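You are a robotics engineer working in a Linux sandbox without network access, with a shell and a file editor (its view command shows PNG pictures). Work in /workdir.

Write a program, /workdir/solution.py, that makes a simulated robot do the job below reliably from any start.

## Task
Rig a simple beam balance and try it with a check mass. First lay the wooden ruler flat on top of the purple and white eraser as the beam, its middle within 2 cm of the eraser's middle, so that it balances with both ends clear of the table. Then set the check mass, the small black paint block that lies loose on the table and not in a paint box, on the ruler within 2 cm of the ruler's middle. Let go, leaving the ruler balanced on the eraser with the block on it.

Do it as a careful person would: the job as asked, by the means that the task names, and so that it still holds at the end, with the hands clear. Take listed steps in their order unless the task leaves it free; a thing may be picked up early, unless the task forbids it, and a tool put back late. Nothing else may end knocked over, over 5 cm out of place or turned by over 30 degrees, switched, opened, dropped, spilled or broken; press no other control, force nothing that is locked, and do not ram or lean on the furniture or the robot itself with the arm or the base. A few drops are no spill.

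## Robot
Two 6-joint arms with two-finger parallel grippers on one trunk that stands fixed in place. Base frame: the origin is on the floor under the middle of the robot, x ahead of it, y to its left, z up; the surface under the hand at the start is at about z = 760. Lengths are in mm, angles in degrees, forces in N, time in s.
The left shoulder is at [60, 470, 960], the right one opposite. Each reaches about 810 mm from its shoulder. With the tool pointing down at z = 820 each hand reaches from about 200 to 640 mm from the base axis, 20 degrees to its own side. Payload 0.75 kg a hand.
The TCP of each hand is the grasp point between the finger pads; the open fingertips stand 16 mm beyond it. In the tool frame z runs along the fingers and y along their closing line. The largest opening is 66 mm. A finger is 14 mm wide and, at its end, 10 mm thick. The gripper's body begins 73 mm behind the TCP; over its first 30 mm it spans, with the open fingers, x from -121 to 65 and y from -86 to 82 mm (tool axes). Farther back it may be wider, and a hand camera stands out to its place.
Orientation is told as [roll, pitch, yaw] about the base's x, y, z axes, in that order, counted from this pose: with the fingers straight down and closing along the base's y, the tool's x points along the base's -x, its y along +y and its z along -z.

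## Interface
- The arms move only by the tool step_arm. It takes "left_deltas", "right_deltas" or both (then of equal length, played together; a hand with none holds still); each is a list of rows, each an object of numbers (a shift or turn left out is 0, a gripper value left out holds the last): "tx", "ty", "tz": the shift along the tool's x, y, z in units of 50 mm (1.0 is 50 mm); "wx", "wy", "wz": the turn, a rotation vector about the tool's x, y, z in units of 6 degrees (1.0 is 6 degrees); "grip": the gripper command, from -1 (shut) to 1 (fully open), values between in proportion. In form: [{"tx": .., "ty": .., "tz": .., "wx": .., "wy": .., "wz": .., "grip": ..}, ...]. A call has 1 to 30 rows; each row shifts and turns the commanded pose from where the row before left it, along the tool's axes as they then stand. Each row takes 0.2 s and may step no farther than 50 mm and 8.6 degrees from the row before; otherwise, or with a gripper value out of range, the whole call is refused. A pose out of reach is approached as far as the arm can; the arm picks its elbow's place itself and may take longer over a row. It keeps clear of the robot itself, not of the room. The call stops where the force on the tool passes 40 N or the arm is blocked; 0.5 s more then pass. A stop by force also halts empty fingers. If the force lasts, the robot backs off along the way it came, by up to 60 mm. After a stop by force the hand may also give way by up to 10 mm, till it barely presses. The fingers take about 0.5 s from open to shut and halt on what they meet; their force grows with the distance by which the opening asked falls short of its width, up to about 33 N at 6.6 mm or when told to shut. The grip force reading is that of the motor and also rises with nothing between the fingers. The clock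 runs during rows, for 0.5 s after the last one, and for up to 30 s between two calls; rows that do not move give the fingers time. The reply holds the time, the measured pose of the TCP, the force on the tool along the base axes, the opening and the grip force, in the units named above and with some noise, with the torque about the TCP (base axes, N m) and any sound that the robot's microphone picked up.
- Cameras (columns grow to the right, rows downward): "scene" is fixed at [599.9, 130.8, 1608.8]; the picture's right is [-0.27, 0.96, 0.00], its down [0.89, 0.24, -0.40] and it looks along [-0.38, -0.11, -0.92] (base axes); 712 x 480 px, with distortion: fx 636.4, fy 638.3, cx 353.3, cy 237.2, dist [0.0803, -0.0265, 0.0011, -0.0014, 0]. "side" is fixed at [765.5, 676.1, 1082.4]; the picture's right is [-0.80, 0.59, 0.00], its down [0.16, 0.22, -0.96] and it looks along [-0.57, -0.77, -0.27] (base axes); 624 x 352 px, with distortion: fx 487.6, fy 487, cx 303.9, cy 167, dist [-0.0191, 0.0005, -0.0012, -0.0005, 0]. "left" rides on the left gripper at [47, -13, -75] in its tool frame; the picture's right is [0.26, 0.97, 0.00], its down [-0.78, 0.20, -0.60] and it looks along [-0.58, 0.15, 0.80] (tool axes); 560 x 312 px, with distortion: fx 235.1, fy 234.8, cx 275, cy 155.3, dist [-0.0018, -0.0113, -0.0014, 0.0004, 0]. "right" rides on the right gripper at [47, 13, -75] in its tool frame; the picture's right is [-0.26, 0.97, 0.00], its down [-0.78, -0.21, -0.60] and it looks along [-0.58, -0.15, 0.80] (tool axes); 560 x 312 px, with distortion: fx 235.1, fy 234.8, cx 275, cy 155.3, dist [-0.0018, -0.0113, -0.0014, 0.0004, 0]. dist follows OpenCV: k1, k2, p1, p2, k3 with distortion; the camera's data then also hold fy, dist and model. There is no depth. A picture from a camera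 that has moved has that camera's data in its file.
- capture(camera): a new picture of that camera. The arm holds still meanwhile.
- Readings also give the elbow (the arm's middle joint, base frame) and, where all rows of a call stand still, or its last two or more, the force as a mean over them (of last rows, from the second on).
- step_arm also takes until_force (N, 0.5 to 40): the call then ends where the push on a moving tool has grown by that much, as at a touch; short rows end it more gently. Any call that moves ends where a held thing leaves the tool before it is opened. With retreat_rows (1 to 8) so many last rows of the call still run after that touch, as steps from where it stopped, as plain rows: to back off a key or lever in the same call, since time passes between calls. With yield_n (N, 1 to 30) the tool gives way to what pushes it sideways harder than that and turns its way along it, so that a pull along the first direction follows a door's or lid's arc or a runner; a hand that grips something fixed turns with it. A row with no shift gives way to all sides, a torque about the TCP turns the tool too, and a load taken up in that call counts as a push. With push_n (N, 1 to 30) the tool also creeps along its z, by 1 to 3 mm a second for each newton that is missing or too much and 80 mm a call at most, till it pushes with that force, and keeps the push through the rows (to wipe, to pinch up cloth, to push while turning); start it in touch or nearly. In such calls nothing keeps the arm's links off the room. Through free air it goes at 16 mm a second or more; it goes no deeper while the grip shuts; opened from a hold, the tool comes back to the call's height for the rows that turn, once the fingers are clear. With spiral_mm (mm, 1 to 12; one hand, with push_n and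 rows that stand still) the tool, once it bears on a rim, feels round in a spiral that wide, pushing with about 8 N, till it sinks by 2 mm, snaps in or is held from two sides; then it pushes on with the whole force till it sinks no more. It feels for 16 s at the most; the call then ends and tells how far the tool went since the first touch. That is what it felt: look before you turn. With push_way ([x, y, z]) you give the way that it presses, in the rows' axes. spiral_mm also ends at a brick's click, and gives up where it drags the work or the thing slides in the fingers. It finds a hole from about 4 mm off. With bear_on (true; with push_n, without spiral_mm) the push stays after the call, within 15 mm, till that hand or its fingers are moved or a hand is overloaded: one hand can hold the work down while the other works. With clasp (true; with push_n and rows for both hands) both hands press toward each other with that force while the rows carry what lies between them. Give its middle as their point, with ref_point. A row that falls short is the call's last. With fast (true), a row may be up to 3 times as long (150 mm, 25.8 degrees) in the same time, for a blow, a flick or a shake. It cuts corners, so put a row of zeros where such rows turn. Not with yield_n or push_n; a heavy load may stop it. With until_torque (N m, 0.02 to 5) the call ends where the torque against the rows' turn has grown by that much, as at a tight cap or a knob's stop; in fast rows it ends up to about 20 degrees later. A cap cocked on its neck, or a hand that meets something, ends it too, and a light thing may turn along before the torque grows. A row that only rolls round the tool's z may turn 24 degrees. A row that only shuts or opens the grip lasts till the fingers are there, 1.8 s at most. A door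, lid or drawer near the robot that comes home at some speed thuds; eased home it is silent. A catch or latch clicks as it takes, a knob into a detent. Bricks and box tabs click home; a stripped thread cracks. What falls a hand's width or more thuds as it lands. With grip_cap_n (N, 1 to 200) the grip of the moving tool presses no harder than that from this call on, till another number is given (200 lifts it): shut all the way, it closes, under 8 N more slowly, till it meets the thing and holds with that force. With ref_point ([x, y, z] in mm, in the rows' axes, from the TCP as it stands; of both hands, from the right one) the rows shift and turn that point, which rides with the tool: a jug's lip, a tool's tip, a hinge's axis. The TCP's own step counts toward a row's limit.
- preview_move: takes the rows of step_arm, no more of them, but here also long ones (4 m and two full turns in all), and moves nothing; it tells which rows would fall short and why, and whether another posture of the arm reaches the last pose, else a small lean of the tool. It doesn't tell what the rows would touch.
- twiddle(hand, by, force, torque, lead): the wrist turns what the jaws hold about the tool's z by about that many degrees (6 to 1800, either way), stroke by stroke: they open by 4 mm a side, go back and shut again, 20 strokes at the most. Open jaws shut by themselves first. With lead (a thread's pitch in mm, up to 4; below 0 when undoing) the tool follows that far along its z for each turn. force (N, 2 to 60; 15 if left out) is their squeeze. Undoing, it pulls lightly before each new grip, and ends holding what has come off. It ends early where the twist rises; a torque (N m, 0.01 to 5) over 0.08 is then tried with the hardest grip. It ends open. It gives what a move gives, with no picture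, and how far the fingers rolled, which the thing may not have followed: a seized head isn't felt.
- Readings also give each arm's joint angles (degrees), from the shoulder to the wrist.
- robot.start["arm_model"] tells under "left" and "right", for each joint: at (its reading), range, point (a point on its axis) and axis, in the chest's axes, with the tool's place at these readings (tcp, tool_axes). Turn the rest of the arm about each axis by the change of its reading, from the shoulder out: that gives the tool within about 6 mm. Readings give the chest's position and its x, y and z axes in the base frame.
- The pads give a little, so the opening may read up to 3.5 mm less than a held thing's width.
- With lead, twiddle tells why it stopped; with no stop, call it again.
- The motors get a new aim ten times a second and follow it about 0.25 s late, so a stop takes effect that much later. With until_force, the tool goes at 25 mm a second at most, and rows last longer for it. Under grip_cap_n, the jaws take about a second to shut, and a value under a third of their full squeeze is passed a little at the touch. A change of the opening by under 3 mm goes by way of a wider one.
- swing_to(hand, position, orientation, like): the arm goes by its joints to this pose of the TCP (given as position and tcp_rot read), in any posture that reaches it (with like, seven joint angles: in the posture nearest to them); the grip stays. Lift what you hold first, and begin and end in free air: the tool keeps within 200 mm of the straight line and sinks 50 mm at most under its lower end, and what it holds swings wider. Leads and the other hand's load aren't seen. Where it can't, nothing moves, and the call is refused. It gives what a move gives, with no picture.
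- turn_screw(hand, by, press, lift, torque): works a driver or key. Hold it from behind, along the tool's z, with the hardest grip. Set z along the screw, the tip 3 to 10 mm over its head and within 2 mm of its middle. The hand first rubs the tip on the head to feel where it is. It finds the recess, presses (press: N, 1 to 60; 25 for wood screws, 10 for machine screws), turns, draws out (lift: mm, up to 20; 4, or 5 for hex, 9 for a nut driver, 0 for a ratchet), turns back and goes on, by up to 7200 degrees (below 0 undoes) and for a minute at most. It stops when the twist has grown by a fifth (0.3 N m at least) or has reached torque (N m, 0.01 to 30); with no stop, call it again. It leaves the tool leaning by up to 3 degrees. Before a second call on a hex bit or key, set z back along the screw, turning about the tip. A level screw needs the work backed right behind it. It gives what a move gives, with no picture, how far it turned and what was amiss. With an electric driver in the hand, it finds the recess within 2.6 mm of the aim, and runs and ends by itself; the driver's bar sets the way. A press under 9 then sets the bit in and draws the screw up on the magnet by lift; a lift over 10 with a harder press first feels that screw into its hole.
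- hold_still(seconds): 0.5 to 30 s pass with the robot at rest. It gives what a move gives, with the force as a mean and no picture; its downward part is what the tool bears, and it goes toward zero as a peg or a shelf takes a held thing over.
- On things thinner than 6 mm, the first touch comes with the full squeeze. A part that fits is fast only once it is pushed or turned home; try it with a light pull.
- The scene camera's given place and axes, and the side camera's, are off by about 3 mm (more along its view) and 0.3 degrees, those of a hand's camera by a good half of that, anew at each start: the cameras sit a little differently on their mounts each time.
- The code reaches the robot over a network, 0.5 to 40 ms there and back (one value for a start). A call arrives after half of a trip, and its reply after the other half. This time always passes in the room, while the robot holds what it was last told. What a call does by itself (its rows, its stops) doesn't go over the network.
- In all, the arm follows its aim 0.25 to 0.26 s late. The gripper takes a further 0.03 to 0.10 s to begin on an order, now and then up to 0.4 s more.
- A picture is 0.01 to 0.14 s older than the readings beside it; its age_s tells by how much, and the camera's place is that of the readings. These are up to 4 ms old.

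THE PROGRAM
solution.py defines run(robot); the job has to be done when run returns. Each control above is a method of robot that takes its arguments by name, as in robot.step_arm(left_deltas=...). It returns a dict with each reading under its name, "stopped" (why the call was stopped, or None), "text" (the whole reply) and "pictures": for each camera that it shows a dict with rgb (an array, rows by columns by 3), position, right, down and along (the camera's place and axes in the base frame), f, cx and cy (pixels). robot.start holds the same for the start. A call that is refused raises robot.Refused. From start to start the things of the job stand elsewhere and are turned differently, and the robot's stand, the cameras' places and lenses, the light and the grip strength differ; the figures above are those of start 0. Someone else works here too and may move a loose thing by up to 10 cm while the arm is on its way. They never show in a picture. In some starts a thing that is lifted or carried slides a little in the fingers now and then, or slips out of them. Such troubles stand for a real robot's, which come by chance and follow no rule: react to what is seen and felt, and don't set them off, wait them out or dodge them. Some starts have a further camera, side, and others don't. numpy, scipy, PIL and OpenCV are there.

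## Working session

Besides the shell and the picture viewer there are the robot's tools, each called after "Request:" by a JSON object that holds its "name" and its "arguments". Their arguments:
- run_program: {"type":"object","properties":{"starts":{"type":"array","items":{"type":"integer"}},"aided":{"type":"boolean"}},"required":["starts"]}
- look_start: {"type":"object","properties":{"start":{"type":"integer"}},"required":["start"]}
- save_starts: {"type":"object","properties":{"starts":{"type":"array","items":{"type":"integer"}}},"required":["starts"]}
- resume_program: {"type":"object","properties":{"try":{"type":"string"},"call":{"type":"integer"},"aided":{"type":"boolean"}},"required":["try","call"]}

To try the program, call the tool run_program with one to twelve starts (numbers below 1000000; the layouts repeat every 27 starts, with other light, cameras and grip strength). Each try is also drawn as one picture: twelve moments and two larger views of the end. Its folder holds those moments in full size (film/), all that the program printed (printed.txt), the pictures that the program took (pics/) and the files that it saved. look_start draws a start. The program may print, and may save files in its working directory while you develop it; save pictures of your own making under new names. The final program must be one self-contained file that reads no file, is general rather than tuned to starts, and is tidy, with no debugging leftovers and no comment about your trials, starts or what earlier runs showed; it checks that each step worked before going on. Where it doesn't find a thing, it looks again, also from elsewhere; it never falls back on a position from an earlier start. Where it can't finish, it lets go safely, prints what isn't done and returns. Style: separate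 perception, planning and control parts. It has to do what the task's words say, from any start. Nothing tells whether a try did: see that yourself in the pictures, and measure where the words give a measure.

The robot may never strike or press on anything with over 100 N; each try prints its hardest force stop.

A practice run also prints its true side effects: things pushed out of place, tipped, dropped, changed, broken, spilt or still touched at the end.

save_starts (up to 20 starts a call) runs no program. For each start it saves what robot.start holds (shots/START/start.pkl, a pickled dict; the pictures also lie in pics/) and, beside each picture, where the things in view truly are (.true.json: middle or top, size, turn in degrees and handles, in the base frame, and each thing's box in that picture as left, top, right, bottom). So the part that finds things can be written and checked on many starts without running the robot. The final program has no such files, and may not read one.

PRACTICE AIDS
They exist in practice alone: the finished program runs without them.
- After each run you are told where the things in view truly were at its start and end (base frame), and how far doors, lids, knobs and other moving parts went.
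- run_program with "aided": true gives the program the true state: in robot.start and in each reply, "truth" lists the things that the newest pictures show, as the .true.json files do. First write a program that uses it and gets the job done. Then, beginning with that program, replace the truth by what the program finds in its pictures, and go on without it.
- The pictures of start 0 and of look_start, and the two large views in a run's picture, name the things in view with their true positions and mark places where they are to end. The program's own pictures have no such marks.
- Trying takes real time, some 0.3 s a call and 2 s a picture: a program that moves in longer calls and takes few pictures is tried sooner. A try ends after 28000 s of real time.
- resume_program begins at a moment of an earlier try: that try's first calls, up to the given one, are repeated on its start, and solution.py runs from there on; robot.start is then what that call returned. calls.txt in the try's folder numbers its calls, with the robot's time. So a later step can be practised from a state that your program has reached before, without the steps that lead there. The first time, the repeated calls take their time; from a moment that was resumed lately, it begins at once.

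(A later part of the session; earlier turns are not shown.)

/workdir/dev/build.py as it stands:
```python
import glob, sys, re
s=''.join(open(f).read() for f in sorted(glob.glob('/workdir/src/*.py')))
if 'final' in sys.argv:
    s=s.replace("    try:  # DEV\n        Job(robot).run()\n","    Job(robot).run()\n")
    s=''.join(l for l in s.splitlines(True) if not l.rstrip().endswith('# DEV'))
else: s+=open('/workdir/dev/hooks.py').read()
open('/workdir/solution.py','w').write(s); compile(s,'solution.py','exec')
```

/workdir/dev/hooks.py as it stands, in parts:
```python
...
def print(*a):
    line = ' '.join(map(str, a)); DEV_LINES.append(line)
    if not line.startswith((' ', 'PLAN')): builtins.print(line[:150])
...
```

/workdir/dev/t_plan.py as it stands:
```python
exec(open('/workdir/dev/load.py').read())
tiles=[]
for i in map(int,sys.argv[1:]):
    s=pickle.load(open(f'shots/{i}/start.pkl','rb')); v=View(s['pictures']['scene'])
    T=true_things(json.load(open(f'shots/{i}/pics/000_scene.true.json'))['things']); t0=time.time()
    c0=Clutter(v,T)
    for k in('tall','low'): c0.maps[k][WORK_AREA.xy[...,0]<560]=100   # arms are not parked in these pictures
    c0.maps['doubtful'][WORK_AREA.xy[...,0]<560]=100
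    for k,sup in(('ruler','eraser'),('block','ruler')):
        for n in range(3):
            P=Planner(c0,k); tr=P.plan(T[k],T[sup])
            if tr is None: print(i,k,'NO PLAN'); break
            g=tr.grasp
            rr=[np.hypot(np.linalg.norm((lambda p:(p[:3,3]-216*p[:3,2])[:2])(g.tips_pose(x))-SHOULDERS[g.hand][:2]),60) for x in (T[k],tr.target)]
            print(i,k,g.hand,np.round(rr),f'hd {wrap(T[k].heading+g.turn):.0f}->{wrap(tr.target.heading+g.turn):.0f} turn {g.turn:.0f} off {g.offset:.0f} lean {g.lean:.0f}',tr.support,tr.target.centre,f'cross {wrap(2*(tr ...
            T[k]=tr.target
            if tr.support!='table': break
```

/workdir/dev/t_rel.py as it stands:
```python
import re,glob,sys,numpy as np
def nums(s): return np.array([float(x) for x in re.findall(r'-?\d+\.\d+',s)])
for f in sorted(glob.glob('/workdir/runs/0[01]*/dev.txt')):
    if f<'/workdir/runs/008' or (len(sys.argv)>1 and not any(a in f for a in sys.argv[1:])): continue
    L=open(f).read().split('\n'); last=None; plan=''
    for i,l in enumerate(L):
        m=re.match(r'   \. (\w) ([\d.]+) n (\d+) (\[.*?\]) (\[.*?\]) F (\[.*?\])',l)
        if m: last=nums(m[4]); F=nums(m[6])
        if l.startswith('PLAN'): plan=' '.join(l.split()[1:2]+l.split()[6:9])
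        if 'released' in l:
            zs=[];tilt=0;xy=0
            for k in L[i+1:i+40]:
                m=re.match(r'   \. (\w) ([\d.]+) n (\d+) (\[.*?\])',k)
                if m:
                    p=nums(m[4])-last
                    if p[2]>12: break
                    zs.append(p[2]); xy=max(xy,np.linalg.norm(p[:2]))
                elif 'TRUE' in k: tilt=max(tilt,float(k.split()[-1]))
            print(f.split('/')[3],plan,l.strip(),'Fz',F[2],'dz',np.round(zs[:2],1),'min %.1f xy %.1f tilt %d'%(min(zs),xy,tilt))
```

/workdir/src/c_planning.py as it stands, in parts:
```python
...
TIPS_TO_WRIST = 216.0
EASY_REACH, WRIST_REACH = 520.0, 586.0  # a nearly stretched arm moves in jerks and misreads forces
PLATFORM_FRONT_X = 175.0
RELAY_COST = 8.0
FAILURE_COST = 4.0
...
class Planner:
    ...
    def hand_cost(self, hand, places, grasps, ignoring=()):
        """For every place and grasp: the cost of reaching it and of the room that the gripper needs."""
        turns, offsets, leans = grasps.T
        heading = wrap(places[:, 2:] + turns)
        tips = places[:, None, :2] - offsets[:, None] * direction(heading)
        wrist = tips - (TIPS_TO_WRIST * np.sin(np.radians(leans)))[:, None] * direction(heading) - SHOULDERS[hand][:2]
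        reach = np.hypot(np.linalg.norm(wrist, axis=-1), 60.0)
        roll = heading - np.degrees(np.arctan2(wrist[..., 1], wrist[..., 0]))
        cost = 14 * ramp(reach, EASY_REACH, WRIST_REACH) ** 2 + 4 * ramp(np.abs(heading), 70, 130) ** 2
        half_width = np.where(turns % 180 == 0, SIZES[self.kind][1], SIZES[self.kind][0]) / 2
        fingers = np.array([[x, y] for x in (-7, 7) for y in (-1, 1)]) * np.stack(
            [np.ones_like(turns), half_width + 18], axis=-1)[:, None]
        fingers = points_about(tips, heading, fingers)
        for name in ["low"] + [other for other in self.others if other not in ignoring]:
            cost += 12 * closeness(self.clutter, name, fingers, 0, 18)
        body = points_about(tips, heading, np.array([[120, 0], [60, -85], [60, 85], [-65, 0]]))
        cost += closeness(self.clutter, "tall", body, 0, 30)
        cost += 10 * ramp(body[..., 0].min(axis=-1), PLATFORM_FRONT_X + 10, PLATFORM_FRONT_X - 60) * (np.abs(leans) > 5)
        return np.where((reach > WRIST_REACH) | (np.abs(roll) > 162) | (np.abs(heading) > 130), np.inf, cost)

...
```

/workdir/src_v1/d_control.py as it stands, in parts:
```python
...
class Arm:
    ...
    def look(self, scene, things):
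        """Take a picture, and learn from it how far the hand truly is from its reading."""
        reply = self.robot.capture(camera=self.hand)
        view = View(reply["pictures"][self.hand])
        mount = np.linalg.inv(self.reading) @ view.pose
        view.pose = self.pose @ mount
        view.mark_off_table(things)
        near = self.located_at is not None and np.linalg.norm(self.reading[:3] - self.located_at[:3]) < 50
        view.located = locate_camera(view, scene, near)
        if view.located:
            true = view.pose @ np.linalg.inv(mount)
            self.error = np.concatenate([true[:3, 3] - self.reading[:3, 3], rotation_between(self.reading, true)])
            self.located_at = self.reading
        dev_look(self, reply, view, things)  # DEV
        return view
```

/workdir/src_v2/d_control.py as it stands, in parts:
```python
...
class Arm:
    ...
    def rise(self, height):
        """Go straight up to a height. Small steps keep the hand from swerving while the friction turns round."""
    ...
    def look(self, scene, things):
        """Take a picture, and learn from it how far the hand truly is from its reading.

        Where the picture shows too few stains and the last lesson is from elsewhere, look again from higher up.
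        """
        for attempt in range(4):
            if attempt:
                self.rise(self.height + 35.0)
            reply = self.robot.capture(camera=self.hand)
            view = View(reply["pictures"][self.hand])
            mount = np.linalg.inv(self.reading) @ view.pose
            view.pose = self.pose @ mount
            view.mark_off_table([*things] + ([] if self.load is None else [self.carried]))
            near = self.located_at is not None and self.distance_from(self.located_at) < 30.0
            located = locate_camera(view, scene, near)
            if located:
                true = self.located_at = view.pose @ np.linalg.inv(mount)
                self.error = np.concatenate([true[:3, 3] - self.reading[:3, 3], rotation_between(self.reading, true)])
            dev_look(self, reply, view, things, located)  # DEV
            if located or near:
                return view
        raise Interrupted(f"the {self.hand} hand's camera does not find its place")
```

```bash
cd /workdir && cp src_v2/b_perception.py src/ && python3 - <<'EOF'
def sub(f,a,b):
    s=open(f).read(); assert s.count(a)==1,(f,a,s.count(a)); open(f,'w').write(s.replace(a,b))
P='src/c_planning.py'
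sub(P,"EASY_REACH, WRIST_REACH = 520.0","EASY_REACH, WRIST_REACH = 535.0")
sub(P,"cost = 14 * ramp","cost = 14 * ramp")
sub(P,"RELAY_COST = 8.0","RELAY_COST = 6.0")
D='src/d_control.py'
sub(D,'''        Where the picture shows too few stains and the last lesson is from elsewhere, look again from higher up.
        """
        for attempt in range(4):
            if attempt:
                self.rise(self.height + 35.0)
''','''        A jump in height is not taken from a first picture, as the arm may still be swinging. Where the pictures
        show too few stains and the last lesson is from elsewhere, look again from higher up.
        """
        for attempt in range(5):
            if attempt > 1:
                self.rise(self.height + 35.0)
''')
sub(D,'''            if located:
                true = self.located_at = view.pose @ np.linalg.inv(mount)
''','''            true = view.pose @ np.linalg.inv(mount)
            if attempt == 0 and abs(true[2, 3] - self.height) > 5.0:
                print("  JUMP", true[2, 3] - self.height)  # DEV
                continue
            if located:
                self.located_at = true
''')
EOF
(python3 dev/t_plan.py $(seq 0 13) > /tmp/p1 & python3 dev/t_plan.py $(seq 14 26) > /tmp/p2; wait); cat /tmp/p1 /tmp/p2 | cut -c1-140
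```

```text
0 ruler left [393. 543.] hd -87->-64 turn 180 off 20 lean 4 eraser [475.   76.  773.5] cross -5 cost 2.4 4.1
0 block right [537. 524.] hd 89->60 turn 90 off 0 lean 5 table [350. -15. 765.] cross 34 cost 7.6 5.6
0 block left [536. 539.] hd -30->-54 turn 0 off 0 lean 10 ruler [475.  76. 780.] cross 10 cost 0.7 6.7
1 ruler right [465. 556.] hd -6->43 turn 180 off 30 lean 8 eraser [431.   17.  773.5] cross 60 cost 8.1 4.4
1 block right [443. 542.] hd 26->48 turn 180 off 0 lean 20 ruler [431.  17. 780.] cross 5 cost 3.3 5.7
2 ruler left [503. 543.] hd 78->-4 turn 180 off 10 lean 4 eraser [478.   99.  773.5] cross 0 cost 1.6 4.4
2 block right [526. 535.] hd -11->-60 turn 0 off 0 lean -5 table [350. -15. 765.] cross -56 cost 6.8 5.9
2 block left [531. 531.] hd -60->-9 turn 0 off 0 lean 10 ruler [478.  99. 780.] cross -5 cost 0.7 7.2
3 ruler left [535. 552.] hd 73->-19 turn 0 off 20 lean 8 eraser [438.   16.  773.5] cross -20 cost 5.9 4.4
3 block right [522. 545.] hd 20->56 turn 270 off 0 lean 20 ruler [438.  16. 780.] cross -15 cost 4.1 5.7
4 ruler left [401. 549.] hd -71->-63 turn 180 off 20 lean 8 eraser [467.   38.  773.5] cross 75 cost 5.7 4.6
4 block right [402. 530.] hd -22->15 turn 270 off 0 lean 0 table [350. -30. 765.] cross -12 cost 7.8 6.2
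4 block left [528. 541.] hd -75->-53 turn 180 off 0 lean 15 ruler [467.  38. 780.] cross 10 cost 1.5 7.5
5 ruler left [415. 544.] hd 85->74 turn 0 off -10 lean -4 eraser [466.   97.  773.5] cross 35 cost 2.1 5.2
5 block left [556. 471.] hd -53->-21 turn 90 off 0 lean 25 ruler [466.  97. 780.] cross -5 cost 5.9 6.6
6 ruler right [513. 541.] hd 81->26 turn 0 off 0 lean 0 eraser [358.  -22.  773.5] cross 85 cost 2.6 3.2
6 block right [405. 525.] hd 58->31 turn 0 off 0 lean 5 ruler [358. -22. 780.] cross 5 cost 0.2 4.5
7 ruler left [424. 541.] hd -95->-74 turn 0 off 20 lean 4 eraser [479.   88.  773.5] cross 65 cost 4.0 4.5
7 block right [424. 538.] hd -79->-60 turn 0 off 0 lean 0 table [341. -15. 765.] cross 14 cost 6.7 6.1
7 block left [526. 537.] hd -60->-69 turn 0 off 0 lean 10 ruler [479.  88. 780.] cross 5 cost 0.6 7.8
8 ruler left [435. 545.] hd -80->-36 turn 0 off 20 lean 4 eraser [468.   63.  773.5] cross 40 cost 3.6 4.3
8 block right [546. 482.] hd 59->60 turn 270 off 0 lean 20 table [350.   0. 765.] cross 6 cost 9.8 5.7
8 block left [523. 542.] hd -30->-41 turn 180 off 0 lean 10 ruler [468.  63. 780.] cross -5 cost 0.8 7.0
9 ruler left [446. 531.] hd 102->60 turn 180 off 0 lean 0 table [327.   15.  761.5] cross -61 cost 9.0 5.2
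9 ruler right [532. 481.] hd 60->-29 turn 180 off 10 lean 4 eraser [ 385.  -113.   773.5] cross 30 cost 2.1 10.6
9 block right [405. 486.] hd 8->-24 turn 0 off 0 lean 0 ruler [ 385. -113.  780.] cross 5 cost 0.1 12.1
10 ruler left [423. 429.] hd -16->-69 turn 0 off 0 lean 0 eraser [288.  111.  773.5] cross -70 cost 2.0 5.9
10 block right [335. 537.] hd 16->76 turn 0 off 0 lean 25 ruler [288. 111. 780.] cross -35 cost 4.2 7.6
11 ruler left [534. 477.] hd 93->51 turn 180 off -10 lean -4 eraser [385.  122.  773.5] cross 5 cost 1.4 3.9
11 block right [532. 517.] hd 78->45 turn 180 off 0 lean 15 table [380.   0. 765.] cross -6 cost 8.5 5.3
11 block left [535. 443.] hd -45->-39 turn 90 off 0 lean 10 ruler [385. 122. 780.] cross 0 cost 0.8 6.6
12 ruler left [498. 511.] hd 74->80 turn 0 off 0 lean 0 eraser [451.  146.  773.5] cross -25 cost 0.5 7.6
12 block right [485. 537.] hd 82->60 turn 270 off 0 lean 5 table [350.   0. 765.] cross 70 cost 7.4 8.9
12 block left [539. 497.] hd -30->-80 turn 180 off 0 lean 5 ruler [451. 146. 780.] cross 20 cost 0.7 10.1
13 ruler left [500. 546.] hd 19->64 turn 180 off -20 lean -4 eraser [312.  -34.  773.5] cross -50 cost 4.1 5.1
13 block right [394. 507.] hd 47->-16 turn 90 off 0 lean 0 ruler [312. -34. 780.] cross 10 cost 0.6 6.6
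14 ruler left [444. 547.] hd 71->-42 turn 0 off 20 lean 8 eraser [496.   67.  773.5] cross 10 cost 4.5 5.1
14 block right [459. 530.] hd -81->-60 turn 180 off 0 lean 0 table [350. -30. 765.] cross -18 cost 7.5 6.6
14 block left [526. 541.] hd -60->-42 turn 180 off 0 lean 15 ruler [496.  67. 780.] cross 0 cost 1.4 7.8
15 ruler left [494. 455.] hd -80->-83 turn 180 off 0 lean 0 eraser [366.  139.  773.5] cross 40 cost 1.2 3.7
15 block right [497. 506.] hd 6->-45 turn 0 off 0 lean 0 table [350. -60. 765.] cross 38 cost 9.1 4.9
15 block left [537. 390.] hd -45->-73 turn 0 off 0 lean 20 ruler [366. 139. 780.] cross 10 cost 2.2 6.0
16 ruler right [476. 506.] hd -82->-29 turn 180 off -20 lean 0 eraser [380.  -88.  773.5] cross -40 cost 4.7 5.0
16 block right [444. 502.] hd -85->-34 turn 180 off 0 lean 0 ruler [380. -88. 780.] cross -5 cost 0.4 6.2
17 ruler right [541. 540.] hd -96->-70 turn 180 off -10 lean -4 eraser [444.  -80.  773.5] cross 15 cost 2.5 5.0
17 block right [451. 541.] hd -57->-75 turn 0 off 0 lean -5 ruler [444. -80. 780.] cross -5 cost 0.4 6.1
18 ruler left [470. 456.] hd -81->-77 turn 0 off 0 lean 0 eraser [351.  124.  773.5] cross 10 cost 0.3 5.7
18 block right [542. 477.] hd -7->30 turn 90 off 0 lean 5 table [350. -75. 765.] cross 17 cost 10.4 7.0
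18 block left [547. 389.] hd -60->-72 turn 0 off 0 lean 20 ruler [351. 124. 780.] cross 5 cost 2.8 8.3
19 ruler left [447. 534.] hd -84->-69 turn 0 off 10 lean 0 eraser [440.   86.  773.5] cross 0 cost 0.5 5.3
19 block right [384. 537.] hd -3->0 turn 180 off 0 lean 0 table [312.   0. 765.] cross 69 cost 6.1 7.0
19 block left [528. 526.] hd 0->-64 turn 180 off 0 lean 5 ruler [440.  86. 780.] cross 5 cost 0.4 8.7
20 ruler left [494. 503.] hd 89->51 turn 0 off 0 lean 0 eraser [487.  211.  773.5] cross 15 cost 0.7 5.6
20 block right [536. 537.] hd 72->45 turn 0 off 0 lean 5 table [350.   0. 765.] cross -6 cost 6.7 7.1
20 block left [537. 484.] hd -45->-39 turn 270 off 0 lean 5 ruler [487. 211. 780.] cross 0 cost 0.5 8.5
21 ruler left [462. 497.] hd 81->64 turn 180 off 0 lean 0 eraser [445.  162.  773.5] cross 0 cost 0.2 6.7
21 block right [529. 524.] hd 41->60 turn 270 off 0 lean 5 table [350. -15. 765.] cross 86 cost 7.9 8.1
21 block left [536. 500.] hd -30->54 turn 180 off 0 lean 10 ruler [445. 162. 780.] cross -10 cost 1.2 9.3
22 ruler left [434. 535.] hd 74->73 turn 180 off 0 lean 0 eraser [431.   89.  773.5] cross 0 cost 0.0 4.9
22 block right [537. 546.] hd -59->-90 turn 0 off 0 lean -15 table [350.  45. 765.] cross 17 cost 9.8 5.9
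22 block left [518. 535.] hd 0->-17 turn 90 off 0 lean 0 ruler [431.  89. 780.] cross 0 cost 0.3 6.9
23 ruler left [497. 477.] hd -78->-35 turn 0 off 0 lean 0 eraser [396.  137.  773.5] cross -5 cost 0.2 5.0
23 block right [482. 537.] hd 38->45 turn 270 off 0 lean 5 table [350.   0. 765.] cross -10 cost 6.6 6.4
23 block left [537. 458.] hd -45->-35 turn 180 off 0 lean 5 ruler [396. 137. 780.] cross 0 cost 0.2 7.8
24 ruler left [452. 444.] hd -90->-35 turn 0 off 0 lean 0 eraser [377.  165.  773.5] cross -5 cost 0.7 5.8
24 block right [542. 531.] hd 56->60 turn 90 off 0 lean 10 table [350.  15. 765.] cross 5 cost 7.2 7.2
24 block left [526. 426.] hd -30->-35 turn 0 off 0 lean 5 ruler [377. 165. 780.] cross 0 cost 0.1 8.9
25 ruler left [439. 505.] hd 89->72 turn 180 off 0 lean 0 eraser [425.  126.  773.5] cross -5 cost 0.4 5.3
25 block right [420. 494.] hd -54->-60 turn 180 off 0 lean 0 table [350. -75. 765.] cross 48 cost 9.3 7.0
25 block left [547. 451.] hd -60->-83 turn 180 off 0 lean 20 ruler [425. 126. 780.] cross 25 cost 3.4 8.2
26 ruler left [399. 495.] hd 5->76 turn 180 off 0 lean 0 eraser [377.   95.  773.5] cross -15 cost 0.5 4.0
26 block right [475. 560.] hd -73->61 turn 0 off 0 lean 25 ruler [377.  95. 780.] cross -15 cost 7.9 5.1
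```

```bash
cd /workdir && python3 dev/build.py
```

```text
(no output)
```

Request:
{"name": "run_program", "arguments": {"starts": [28,30,33,35,18,22,15,17], "aided": true}}

```text
start 28: the program ran to its end; ended at 200 s after 138 calls; force stops 0; side effects: none; picture: runs/011_start28/film.png
truly, at the start (base frame, mm): ruler middle [363.0, -85.0, 761.0], turned 174.0 degrees; eraser middle [431.0, 17.0, 766.0], turned -17.0 degrees; lamp black paint pan middle [490.0, -192.0, 765.0], turned 116.0 degrees; dryer heat switch middle [652.0, -245.0, 801.0], slid to 16.0 (shut 0.0, open 16.0); dryer speed switch middle [672.0, -249.0, 805.0], slid to -0.0 (shut 0.0, open 16.0); cool shot button middle [705.0, -239.0, 791.0], slid to -0.0 (shut 0.0, open 4.0); dryer filter lid middle [725.0, -336.0, 807.0], turned to -0.0 degrees (shut 0.0, open 110.0); hair dryer middle [706.0, -205.0, 806.0], turned -114.0 degrees; wide wash brush middle [600.0, 230.0, 765.0], turned 78.0 degrees; flat brush middle [790.0, -219.0, 764.0], turned 3.0 degrees; dryer cord middle [642.0, -621.0, 766.0]; stiff bristle brush middle [780.0, -460.0, 765.0], turned -15.0 degrees
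truly, at the end (base frame, mm): ruler middle [433.0, 17.0, 773.0], turned -132.0 degrees; eraser middle [431.0, 17.0, 766.0], turned -17.0 degrees; lamp black paint pan middle [432.0, 18.0, 779.0], turned 142.0 degrees; pencil middle [600.0, 430.0, 764.0], turned -78.0 degrees; eraser middle [600.0, 600.0, 766.0], turned -60.0 degrees; pen middle [650.0, 420.0, 765.0], turned -85.0 degrees; dryer cord middle [642.0, -621.0, 766.0]
truly, parts that move: dryer heat switch slides from 0 (shut) to 16 (open) mm: 16 at the start, 16 to 16 on the way, 16 at the end; dryer speed switch slides from 0 (shut) to 16 (open) mm: -0 at the start, -0 to -0 on the way, -0 at the end; cool shot button slides from 0 (shut) to 4 (open) mm: -0 at the start, -0 to -0 on the way, -0 at the end; dryer filter lid turns from 0 (shut) to 110 (open) degrees: -0 at the start, -0 to -0 on the way, -0 at the end
Done: the ruler is balanced 2 mm off the eraser's middle, with the block 1 mm off its own.

start 30: the program ran to its end; ended at 257 s after 172 calls; force stops 0; side effects: none; picture: runs/011_start30/film.png
truly, at the start (base frame, mm): ruler middle [309.0, 41.0, 761.0], turned 73.0 degrees; eraser middle [438.0, 16.0, 766.0], turned 1.0 degrees; lamp black paint pan middle [490.0, -72.0, 765.0], turned 20.0 degrees; dryer heat switch middle [653.0, -145.0, 801.0], slid to 16.0 (shut 0.0, open 16.0); dryer speed switch middle [672.0, -149.0, 805.0], slid to -0.0 (shut 0.0, open 16.0); wide wash brush middle [600.0, 330.0, 765.0], turned 78.0 degrees; cool shot button middle [705.0, -138.0, 791.0], slid to -0.0 (shut 0.0, open 4.0); dryer filter lid middle [726.0, -236.0, 807.0], turned to -0.0 degrees (shut 0.0, open 110.0); hair dryer middle [706.0, -104.0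, 806.0], turned -114.0 degrees; white painting panel middle [725.0, 335.0, 765.0], turned -86.0 degrees
truly, at the end (base frame, mm): ruler middle [438.0, 16.0, 773.0], turned 161.0 degrees; eraser middle [438.0, 16.0, 766.0], turned 1.0 degrees; lamp black paint pan middle [437.0, 18.0, 779.0], turned 55.0 degrees; pencil middle [600.0, 530.0, 764.0], turned -78.0 degrees; dryer cord middle [642.0, -521.0, 766.0]; pen middle [650.0, 520.0, 765.0], turned -85.0 degrees; wide wash brush middle [600.0, 330.0, 765.0], turned 78.0 degrees
truly, parts that move: dryer heat switch slides from 0 (shut) to 16 (open) mm: 16 at the start, 16 to 16 on the way, 16 at the end; dryer speed switch slides from 0 (shut) to 16 (open) mm: -0 at the start, -0 to -0 on the way, -0 at the end; cool shot button slides from 0 (shut) to 4 (open) mm: -0 at the start, -0 to -0 on the way, -0 at the end; dryer filter lid turns from 0 (shut) to 110 (open) degrees: -0 at the start, -0 to -0 on the way, -0 at the end
Looking again: the ruler is not where it was seen.
Done: the ruler is balanced 2 mm off the eraser's middle, with the block 2 mm off its own.

start 33: the program ran to its end; ended at 249 s after 159 calls; force stops 0; side effects: none; picture: runs/011_start33/film.png
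truly, at the start (base frame, mm): ruler middle [262.0, -2.0, 761.0], turned 81.0 degrees; eraser middle [358.0, -22.0, 766.0], turned 121.0 degrees; lamp black paint pan middle [334.0, -153.0, 765.0], turned -32.0 degrees; dryer heat switch middle [602.0, -145.0, 801.0], slid to 16.0 (shut 0.0, open 16.0); dryer speed switch middle [622.0, -149.0, 805.0], slid to -0.0 (shut 0.0, open 16.0); dryer filter lid middle [675.0, -236.0, 807.0], turned to -0.0 degrees (shut 0.0, open 110.0); cool shot button middle [655.0, -139.0, 791.0], slid to -0.0 (shut 0.0, open 4.0); wide wash brush middle [550.0, 330.0, 765.0], turned 78.0 degrees; hair dryer middle [656.0, -105.0, 806.0], turned -114.0 degrees
truly, at the end (base frame, mm): ruler middle [357.0, -23.0, 773.0], turned 116.0 degrees; eraser middle [358.0, -22.0, 766.0], turned 121.0 degrees; lamp black paint pan middle [356.0, -23.0, 779.0], turned 22.0 degrees; dryer cord middle [592.0, -521.0, 766.0]; pen middle [600.0, 520.0, 765.0], turned -85.0 degrees; wide wash brush middle [550.0, 330.0, 765.0], turned 78.0 degrees; marker pen middle [665.0, 520.0, 769.0], turned -98.0 degrees
truly, parts that move: dryer heat switch slides from 0 (shut) to 16 (open) mm: 16 at the start, 16 to 16 on the way, 16 at the end; dryer speed switch slides from 0 (shut) to 16 (open) mm: -0 at the start, -0 to -0 on the way, -0 at the end; dryer filter lid turns from 0 (shut) to 110 (open) degrees: -0 at the start, -0 to -0 on the way, -0 at the end; cool shot button slides from 0 (shut) to 4 (open) mm: -0 at the start, -0 to -0 on the way, -0 at the end
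Looking again: the ruler is not where it was seen.
Done: the ruler is balanced 3 mm off the eraser's middle, with the block 1 mm off its own.

start 35: the program ran to its end; ended at 493 s after 328 calls; force stops 0; side effects: none; picture: runs/011_start35/film.png
truly, at the start (base frame, mm): ruler middle [369.0, 129.0, 761.0], turned -80.0 degrees; eraser middle [468.0, 63.0, 766.0], turned 104.0 degrees; lamp black paint pan middle [506.0, -49.0, 765.0], turned 59.0 degrees; wide wash brush middle [650.0, 330.0, 765.0], turned 78.0 degrees; dryer heat switch middle [702.0, -145.0, 801.0], slid to 16.0 (shut 0.0, open 16.0); dryer speed switch middle [722.0, -149.0, 805.0], slid to -0.0 (shut 0.0, open 16.0); cool shot button middle [755.0, -139.0, 791.0], slid to -0.0 (shut 0.0, open 4.0)
truly, at the end (base frame, mm): ruler middle [473.0, 58.0, 773.0], turned -39.0 degrees; eraser middle [468.0, 63.0, 766.0], turned 104.0 degrees; lamp black paint pan middle [471.0, 59.0, 779.0], turned 50.0 degrees
truly, parts that move: dryer heat switch slides from 0 (shut) to 16 (open) mm: 16 at the start, 16 to 16 on the way, 16 at the end; dryer speed switch slides from 0 (shut) to 16 (open) mm: -0 at the start, -0 to -0 on the way, -0 at the end; cool shot button slides from 0 (shut) to 4 (open) mm: -0 at the start, -0 to -0 on the way, -0 at the end; dryer filter lid turns from 0 (shut) to 110 (open) degrees: -0 at the start, -0 to -0 on the way, -0 at the end
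Looking again: the ruler is not where it was seen.
Looking again: the left hand has lost its load.
Done: the ruler is balanced 6 mm off the eraser's middle, with the block 1 mm off its own.

start 18: the program ran to its end; ended at 343 s after 241 calls; force stops 0; side effects: none; picture: runs/011_start18/film.png
truly, at the start (base frame, mm): ruler middle [284.0, 61.0, 761.0], turned -81.0 degrees; eraser middle [351.0, 124.0, 766.0], turned -87.0 degrees; lamp black paint pan middle [485.0, -118.0, 765.0], turned 173.0 degrees; dryer heat switch middle [653.0, -195.0, 801.0], slid to 16.0 (shut 0.0, open 16.0); wide wash brush middle [600.0, 280.0, 765.0], turned 78.0 degrees; dryer speed switch middle [672.0, -199.0, 805.0], slid to -0.0 (shut 0.0, open 16.0); cool shot button middle [705.0, -188.0, 791.0], slid to -0.0 (shut 0.0, open 4.0)
truly, at the end (base frame, mm): ruler middle [350.0, 127.0, 773.0], turned -78.0 degrees; eraser middle [351.0, 124.0, 766.0], turned -87.0 degrees; lamp black paint pan middle [348.0, 125.0, 779.0], turned -163.0 degrees; pencil middle [600.0, 480.0, 764.0], turned -78.0 degrees; eraser middle [600.0, 650.0, 766.0], turned -60.0 degrees; pen middle [650.0, 470.0, 765.0], turned -85.0 degrees; dryer cord middle [642.0, -571.0, 766.0]
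truly, parts that move: dryer heat switch slides from 0 (shut) to 16 (open) mm: 16 at the start, 16 to 16 on the way, 16 at the end; dryer speed switch slides from 0 (shut) to 16 (open) mm: -0 at the start, -0 to -0 on the way, -0 at the end; cool shot button slides from 0 (shut) to 4 (open) mm: -0 at the start, -0 to -0 on the way, -0 at the end; dryer filter lid turns from 0 (shut) to 110 (open) degrees: -0 at the start, -0 to -0 on the way, -0 at the end
Looking again: the left hand has lost its load.
Done: the ruler is balanced 2 mm off the eraser's middle, with the block 1 mm off its own.

start 22: the program ran to its end; ended at 327 s after 222 calls; force stops 0; side effects: none; picture: runs/011_start22/film.png
truly, at the start (base frame, mm): ruler middle [297.0, 112.0, 761.0], turned -106.0 degrees; eraser middle [431.0, 89.0, 766.0], turned -107.0 degrees; lamp black paint pan middle [486.0, -142.0, 765.0], turned -149.0 degrees; dryer heat switch middle [653.0, -195.0, 801.0], slid to 16.0 (shut 0.0, open 16.0); dryer speed switch middle [672.0, -199.0, 805.0], slid to -0.0 (shut 0.0, open 16.0); wide wash brush middle [600.0, 280.0, 765.0], turned 78.0 degrees
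truly, at the end (base frame, mm): ruler middle [431.0, 90.0, 773.0], turned -108.0 degrees; eraser middle [431.0, 89.0, 766.0], turned -107.0 degrees; lamp black paint pan middle [432.0, 91.0, 779.0], turned -25.0 degrees; pencil middle [600.0, 480.0, 764.0], turned -78.0 degrees; eraser middle [600.0, 650.0, 766.0], turned -60.0 degrees; dryer cord middle [642.0, -571.0, 766.0]; pen middle [650.0, 470.0, 765.0], turned -85.0 degrees; wide wash brush middle [600.0, 280.0, 765.0], turned 78.0 degrees
truly, parts that move: dryer heat switch slides from 0 (shut) to 16 (open) mm: 16 at the start, 16 to 16 on the way, 16 at the end; dryer speed switch slides from 0 (shut) to 16 (open) mm: -0 at the start, -0 to -0 on the way, -0 at the end; cool shot button slides from 0 (shut) to 4 (open) mm: -0 at the start, -0 to -0 on the way, -0 at the end; dryer filter lid turns from 0 (shut) to 110 (open) degrees: -0 at the start, -0 to -0 on the way, -0 at the end
Looking again: the block is not where it was seen.
Done: the ruler is balanced 2 mm off the eraser's middle, with the block 3 mm off its own.

start 15: the program ran to its end; ended at 234 s after 162 calls; force stops 0; side effects: none; picture: runs/011_start15/film.png
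truly, at the start (base frame, mm): ruler middle [289.0, 36.0, 761.0], turned 100.0 degrees; eraser middle [366.0, 139.0, 766.0], turned -123.0 degrees; lamp black paint pan middle [379.0, -94.0, 765.0], turned -84.0 degrees; wide wash brush middle [600.0, 280.0, 765.0], turned 78.0 degrees; dryer heat switch middle [652.0, -195.0, 801.0], slid to 16.0 (shut 0.0, open 16.0); dryer speed switch middle [672.0, -199.0, 805.0], slid to -0.0 (shut 0.0, open 16.0); cool shot button middle [705.0, -189.0, 791.0], slid to -0.0 (shut 0.0, open 4.0); pencil middle [600.0, 480.0, 764.0], turned -78.0 degrees; white painting panel middle [725.0, 285.0, 765.0], turned -86.0 degrees
truly, at the end (base frame, mm): ruler middle [365.0, 140.0, 773.0], turned 61.0 degrees; eraser middle [366.0, 139.0, 766.0], turned -123.0 degrees; lamp black paint pan middle [368.0, 142.0, 779.0], turned -35.0 degrees; pencil middle [600.0, 480.0, 764.0], turned -78.0 degrees; pen middle [650.0, 470.0, 765.0], turned -85.0 degrees; dryer cord middle [642.0, -571.0, 766.0]; wide wash brush middle [600.0, 280.0, 765.0], turned 78.0 degrees
truly, parts that move: dryer heat switch slides from 0 (shut) to 16 (open) mm: 16 at the start, 16 to 16 on the way, 16 at the end; dryer speed switch slides from 0 (shut) to 16 (open) mm: -0 at the start, -0 to -0 on the way, -0 at the end; cool shot button slides from 0 (shut) to 4 (open) mm: -0 at the start, -0 to -0 on the way, -0 at the end; dryer filter lid turns from 0 (shut) to 110 (open) degrees: -0 at the start, -0 to -0 on the way, -0 at the end
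Looking again: the ruler is not where it was seen.
Done: the ruler is balanced 1 mm off the eraser's middle, with the block 3 mm off its own.

start 17: the program ran to its end; ended at 308 s after 197 calls; force stops 0; side effects: none; picture: runs/011_start17/film.png
truly, at the start (base frame, mm): ruler middle [302.0, 36.0, 761.0], turned 84.0 degrees; eraser middle [444.0, -80.0, 766.0], turned -85.0 degrees; lamp black paint pan middle [413.0, -193.0, 765.0], turned -147.0 degrees; dryer heat switch middle [602.0, -195.0, 801.0], slid to 16.0 (shut 0.0, open 16.0); wide wash brush middle [550.0, 280.0, 765.0], turned 78.0 degrees; dryer speed switch middle [622.0, -199.0, 805.0], slid to -0.0 (shut 0.0, open 16.0); cool shot button middle [655.0, -189.0, 791.0], slid to -0.0 (shut 0.0, open 4.0); dryer filter lid middle [675.0, -286.0, 807.0], turned to -0.0 degrees (shut 0.0, open 110.0); hair dryer middle [656.0, -155.0, 806.0], turned -114.0 degrees; white painting panel middle [675.0, 285.0, 765.0], turned -86.0 degrees
truly, at the end (base frame, mm): ruler middle [448.0, -79.0, 773.0], turned 34.0 degrees; eraser middle [444.0, -80.0, 766.0], turned -85.0 degrees; lamp black paint pan middle [448.0, -79.0, 779.0], turned -66.0 degrees; pencil middle [550.0, 480.0, 764.0], turned -78.0 degrees; dryer cord middle [592.0, -571.0, 766.0]; pen middle [600.0, 470.0, 765.0], turned -85.0 degrees; wide wash brush middle [550.0, 280.0, 765.0], turned 78.0 degrees; marker pen middle [665.0, 470.0, 769.0], turned -98.0 degrees
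truly, parts that move: dryer heat switch slides from 0 (shut) to 16 (open) mm: 16 at the start, 16 to 16 on the way, 16 at the end; dryer speed switch slides from 0 (shut) to 16 (open) mm: -0 at the start, -0 to -0 on the way, -0 at the end; cool shot button slides from 0 (shut) to 4 (open) mm: -0 at the start, -0 to -0 on the way, -0 at the end; dryer filter lid turns from 0 (shut) to 110 (open) degrees: -0 at the start, -0 to -0 on the way, -0 at the end
Looking again: the ruler is not where it was seen.
Looking again: the right hand has lost its load.
Done: the ruler is balanced 3 mm off the eraser's middle, with the block 1 mm off its own.
```

```bash
cd /workdir && python3 dev/t_rel.py 011_ && python3 dev/t_reach.py 011_ | tail -22; grep -c JUMP runs/011_*/dev.txt; grep -h 'LOOK.*False' runs/011_*/dev.txt | cut -c1-120; grep -h CONFIRM runs/011_*/dev.txt | awk '{print $2, $NF}' | sort | awk '$2<0.7'
```

```text
011_start15 ruler 0.0 -> eraser released [-2.1  0.8  0.5] Fz 5.5 dz [-0.4 -0.5] min -0.5 xy 1.8 tilt 1
011_start15 block 25.0 -> ruler released [ 0.9 -0.0  0.2] Fz 5.5 dz [-0.3  0. ] min -1.7 xy 3.5 tilt 0
011_start17 ruler 0.0 -> eraser released [ 1.5 -0.1 -0.1] Fz 4.8 dz [-0.1 -0.4] min -0.6 xy 3.4 tilt 1
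011_start17 block 5.0 -> ruler released [-0.1 -0.5  0.4] Fz 2.0 dz [-0.1 -0.3] min -0.5 xy 1.5 tilt 0
011_start18 ruler 0.0 -> eraser released [-1.6  1.1 -0.4] Fz 2.9 dz [0.  0.1] min 0.0 xy 2.2 tilt 0
011_start18 block 10.0 -> table released [-0.4 -0.6  0.3] Fz 3.8 dz [-0.5 -0.8] min -1.1 xy 3.2 tilt 0
011_start18 block 20.0 -> ruler released [-1.1  0.9 -0.2] Fz 5.1 dz [0.4 0.5] min 0.0 xy 4.8 tilt 0
011_start22 ruler 0.0 -> eraser released [ 0.4 -0.8 -0.4] Fz 2.1 dz [-0.1 -0.3] min -0.5 xy 4.5 tilt 0
011_start22 block 20.0 -> table released [-0.8 -0.5  1.1] Fz 4.6 dz [-0.2 -0.2] min -0.5 xy 2.3 tilt 0
011_start22 block 0.0 -> ruler released [-1.0  1.6 -0.5] Fz 2.8 dz [ 0.  -0.1] min -0.3 xy 1.7 tilt 0
011_start28 ruler 12.0 -> eraser released [1.2 0.5 0.7] Fz 4.2 dz [-0.8 -0.5] min -0.8 xy 2.0 tilt 0
011_start28 block 20.0 -> ruler released [-0.3 -1.4 -0.1] Fz 3.4 dz [ 0.3 -0.4] min -0.4 xy 2.7 tilt 2
011_start30 ruler 8.0 -> eraser released [-1.0 -0.3  0.7] Fz 4.0 dz [-0.3 -0.3] min -0.3 xy 2.2 tilt 0
011_start30 block 20.0 -> ruler released [-2.4 -1.9 -1.6] Fz 4.9 dz [1.3 1.1] min 1.0 xy 2.8 tilt 0
011_start33 ruler 0.0 -> eraser released [ 0.1 -1.5  0.7] Fz 3.3 dz [-0.2 -0.4] min -0.6 xy 4.6 tilt 0
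011_start33 block 0.0 -> ruler released [-0.4  0.3  0.5] Fz 4.5 dz [-0.4 -0.5] min -0.5 xy 3.1 tilt 0
011_start35 ruler 0.0 -> table released [ 0.2 -1.4 10.5] Fz 8.2 dz [0.1 0.1] min 0.1 xy 6.1 tilt 9
011_start35 ruler 8.0 -> eraser released [ 0.7 -1.7  0.3] Fz 3.5 dz [0.2 0.3] min -0.3 xy 3.1 tilt 0
011_start35 block 20.0 -> table released [-1.2 -0.7  1.3] Fz 5.0 dz [-0.4 -0.6] min -1.2 xy 2.7 tilt 0
011_start35 block 15.0 -> ruler released [0.2 0.2 1.1] Fz 3.7 dz [-0.1  0. ] min -0.5 xy 3.7 tilt 0
450 107 F med 9 p90 16 max 20 stops 0
460 59 F med 8 p90 17 max 29 stops 0
470 31 F med 10 p90 17 max 19 stops 0
480 28 F med 8 p90 15 max 23 stops 0
490 65 F med 8 p90 15 max 21 stops 0
500 6 F med 8 p90 16 max 22 stops 0
510 80 F med 10 p90 21 max 27 stops 0
520 185 F med 9 p90 19 max 29 stops 0
530 161 F med 9 p90 22 max 28 stops 0
540 181 F med 9 p90 23 max 30 stops 0
550 59 F med 10 p90 26 max 32 stops 0
560 45 F med 15 p90 28 max 31 stops 0
570 2 F med 21 p90 31 max 33 stops 0
[]
011_start15 578 33
011_start17 564 29
011_start18 567 29
011_start22 559 27
011_start28 555 25
011_start30 565 30
011_start33 553 26
011_start35 569 32
runs/011_start15/dev.txt:0
runs/011_start17/dev.txt:0
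runs/011_start18/dev.txt:0
runs/011_start22/dev.txt:0
runs/011_start28/dev.txt:0
runs/011_start30/dev.txt:0
runs/011_start33/dev.txt:3
runs/011_start35/dev.txt:0
  LOOK 10 left False 0.39 0.48 2.0 err [-1.6  9.6  3.1  0.2  0.2 -0.6] at [306.4  67.9 764.4]
block 0.0
block 0.48
block 0.49
block 0.54
block 0.6
block 0.65
block 0.68
ruler 0.02
ruler 0.02
ruler 0.03
ruler 0.05
ruler 0.09
```

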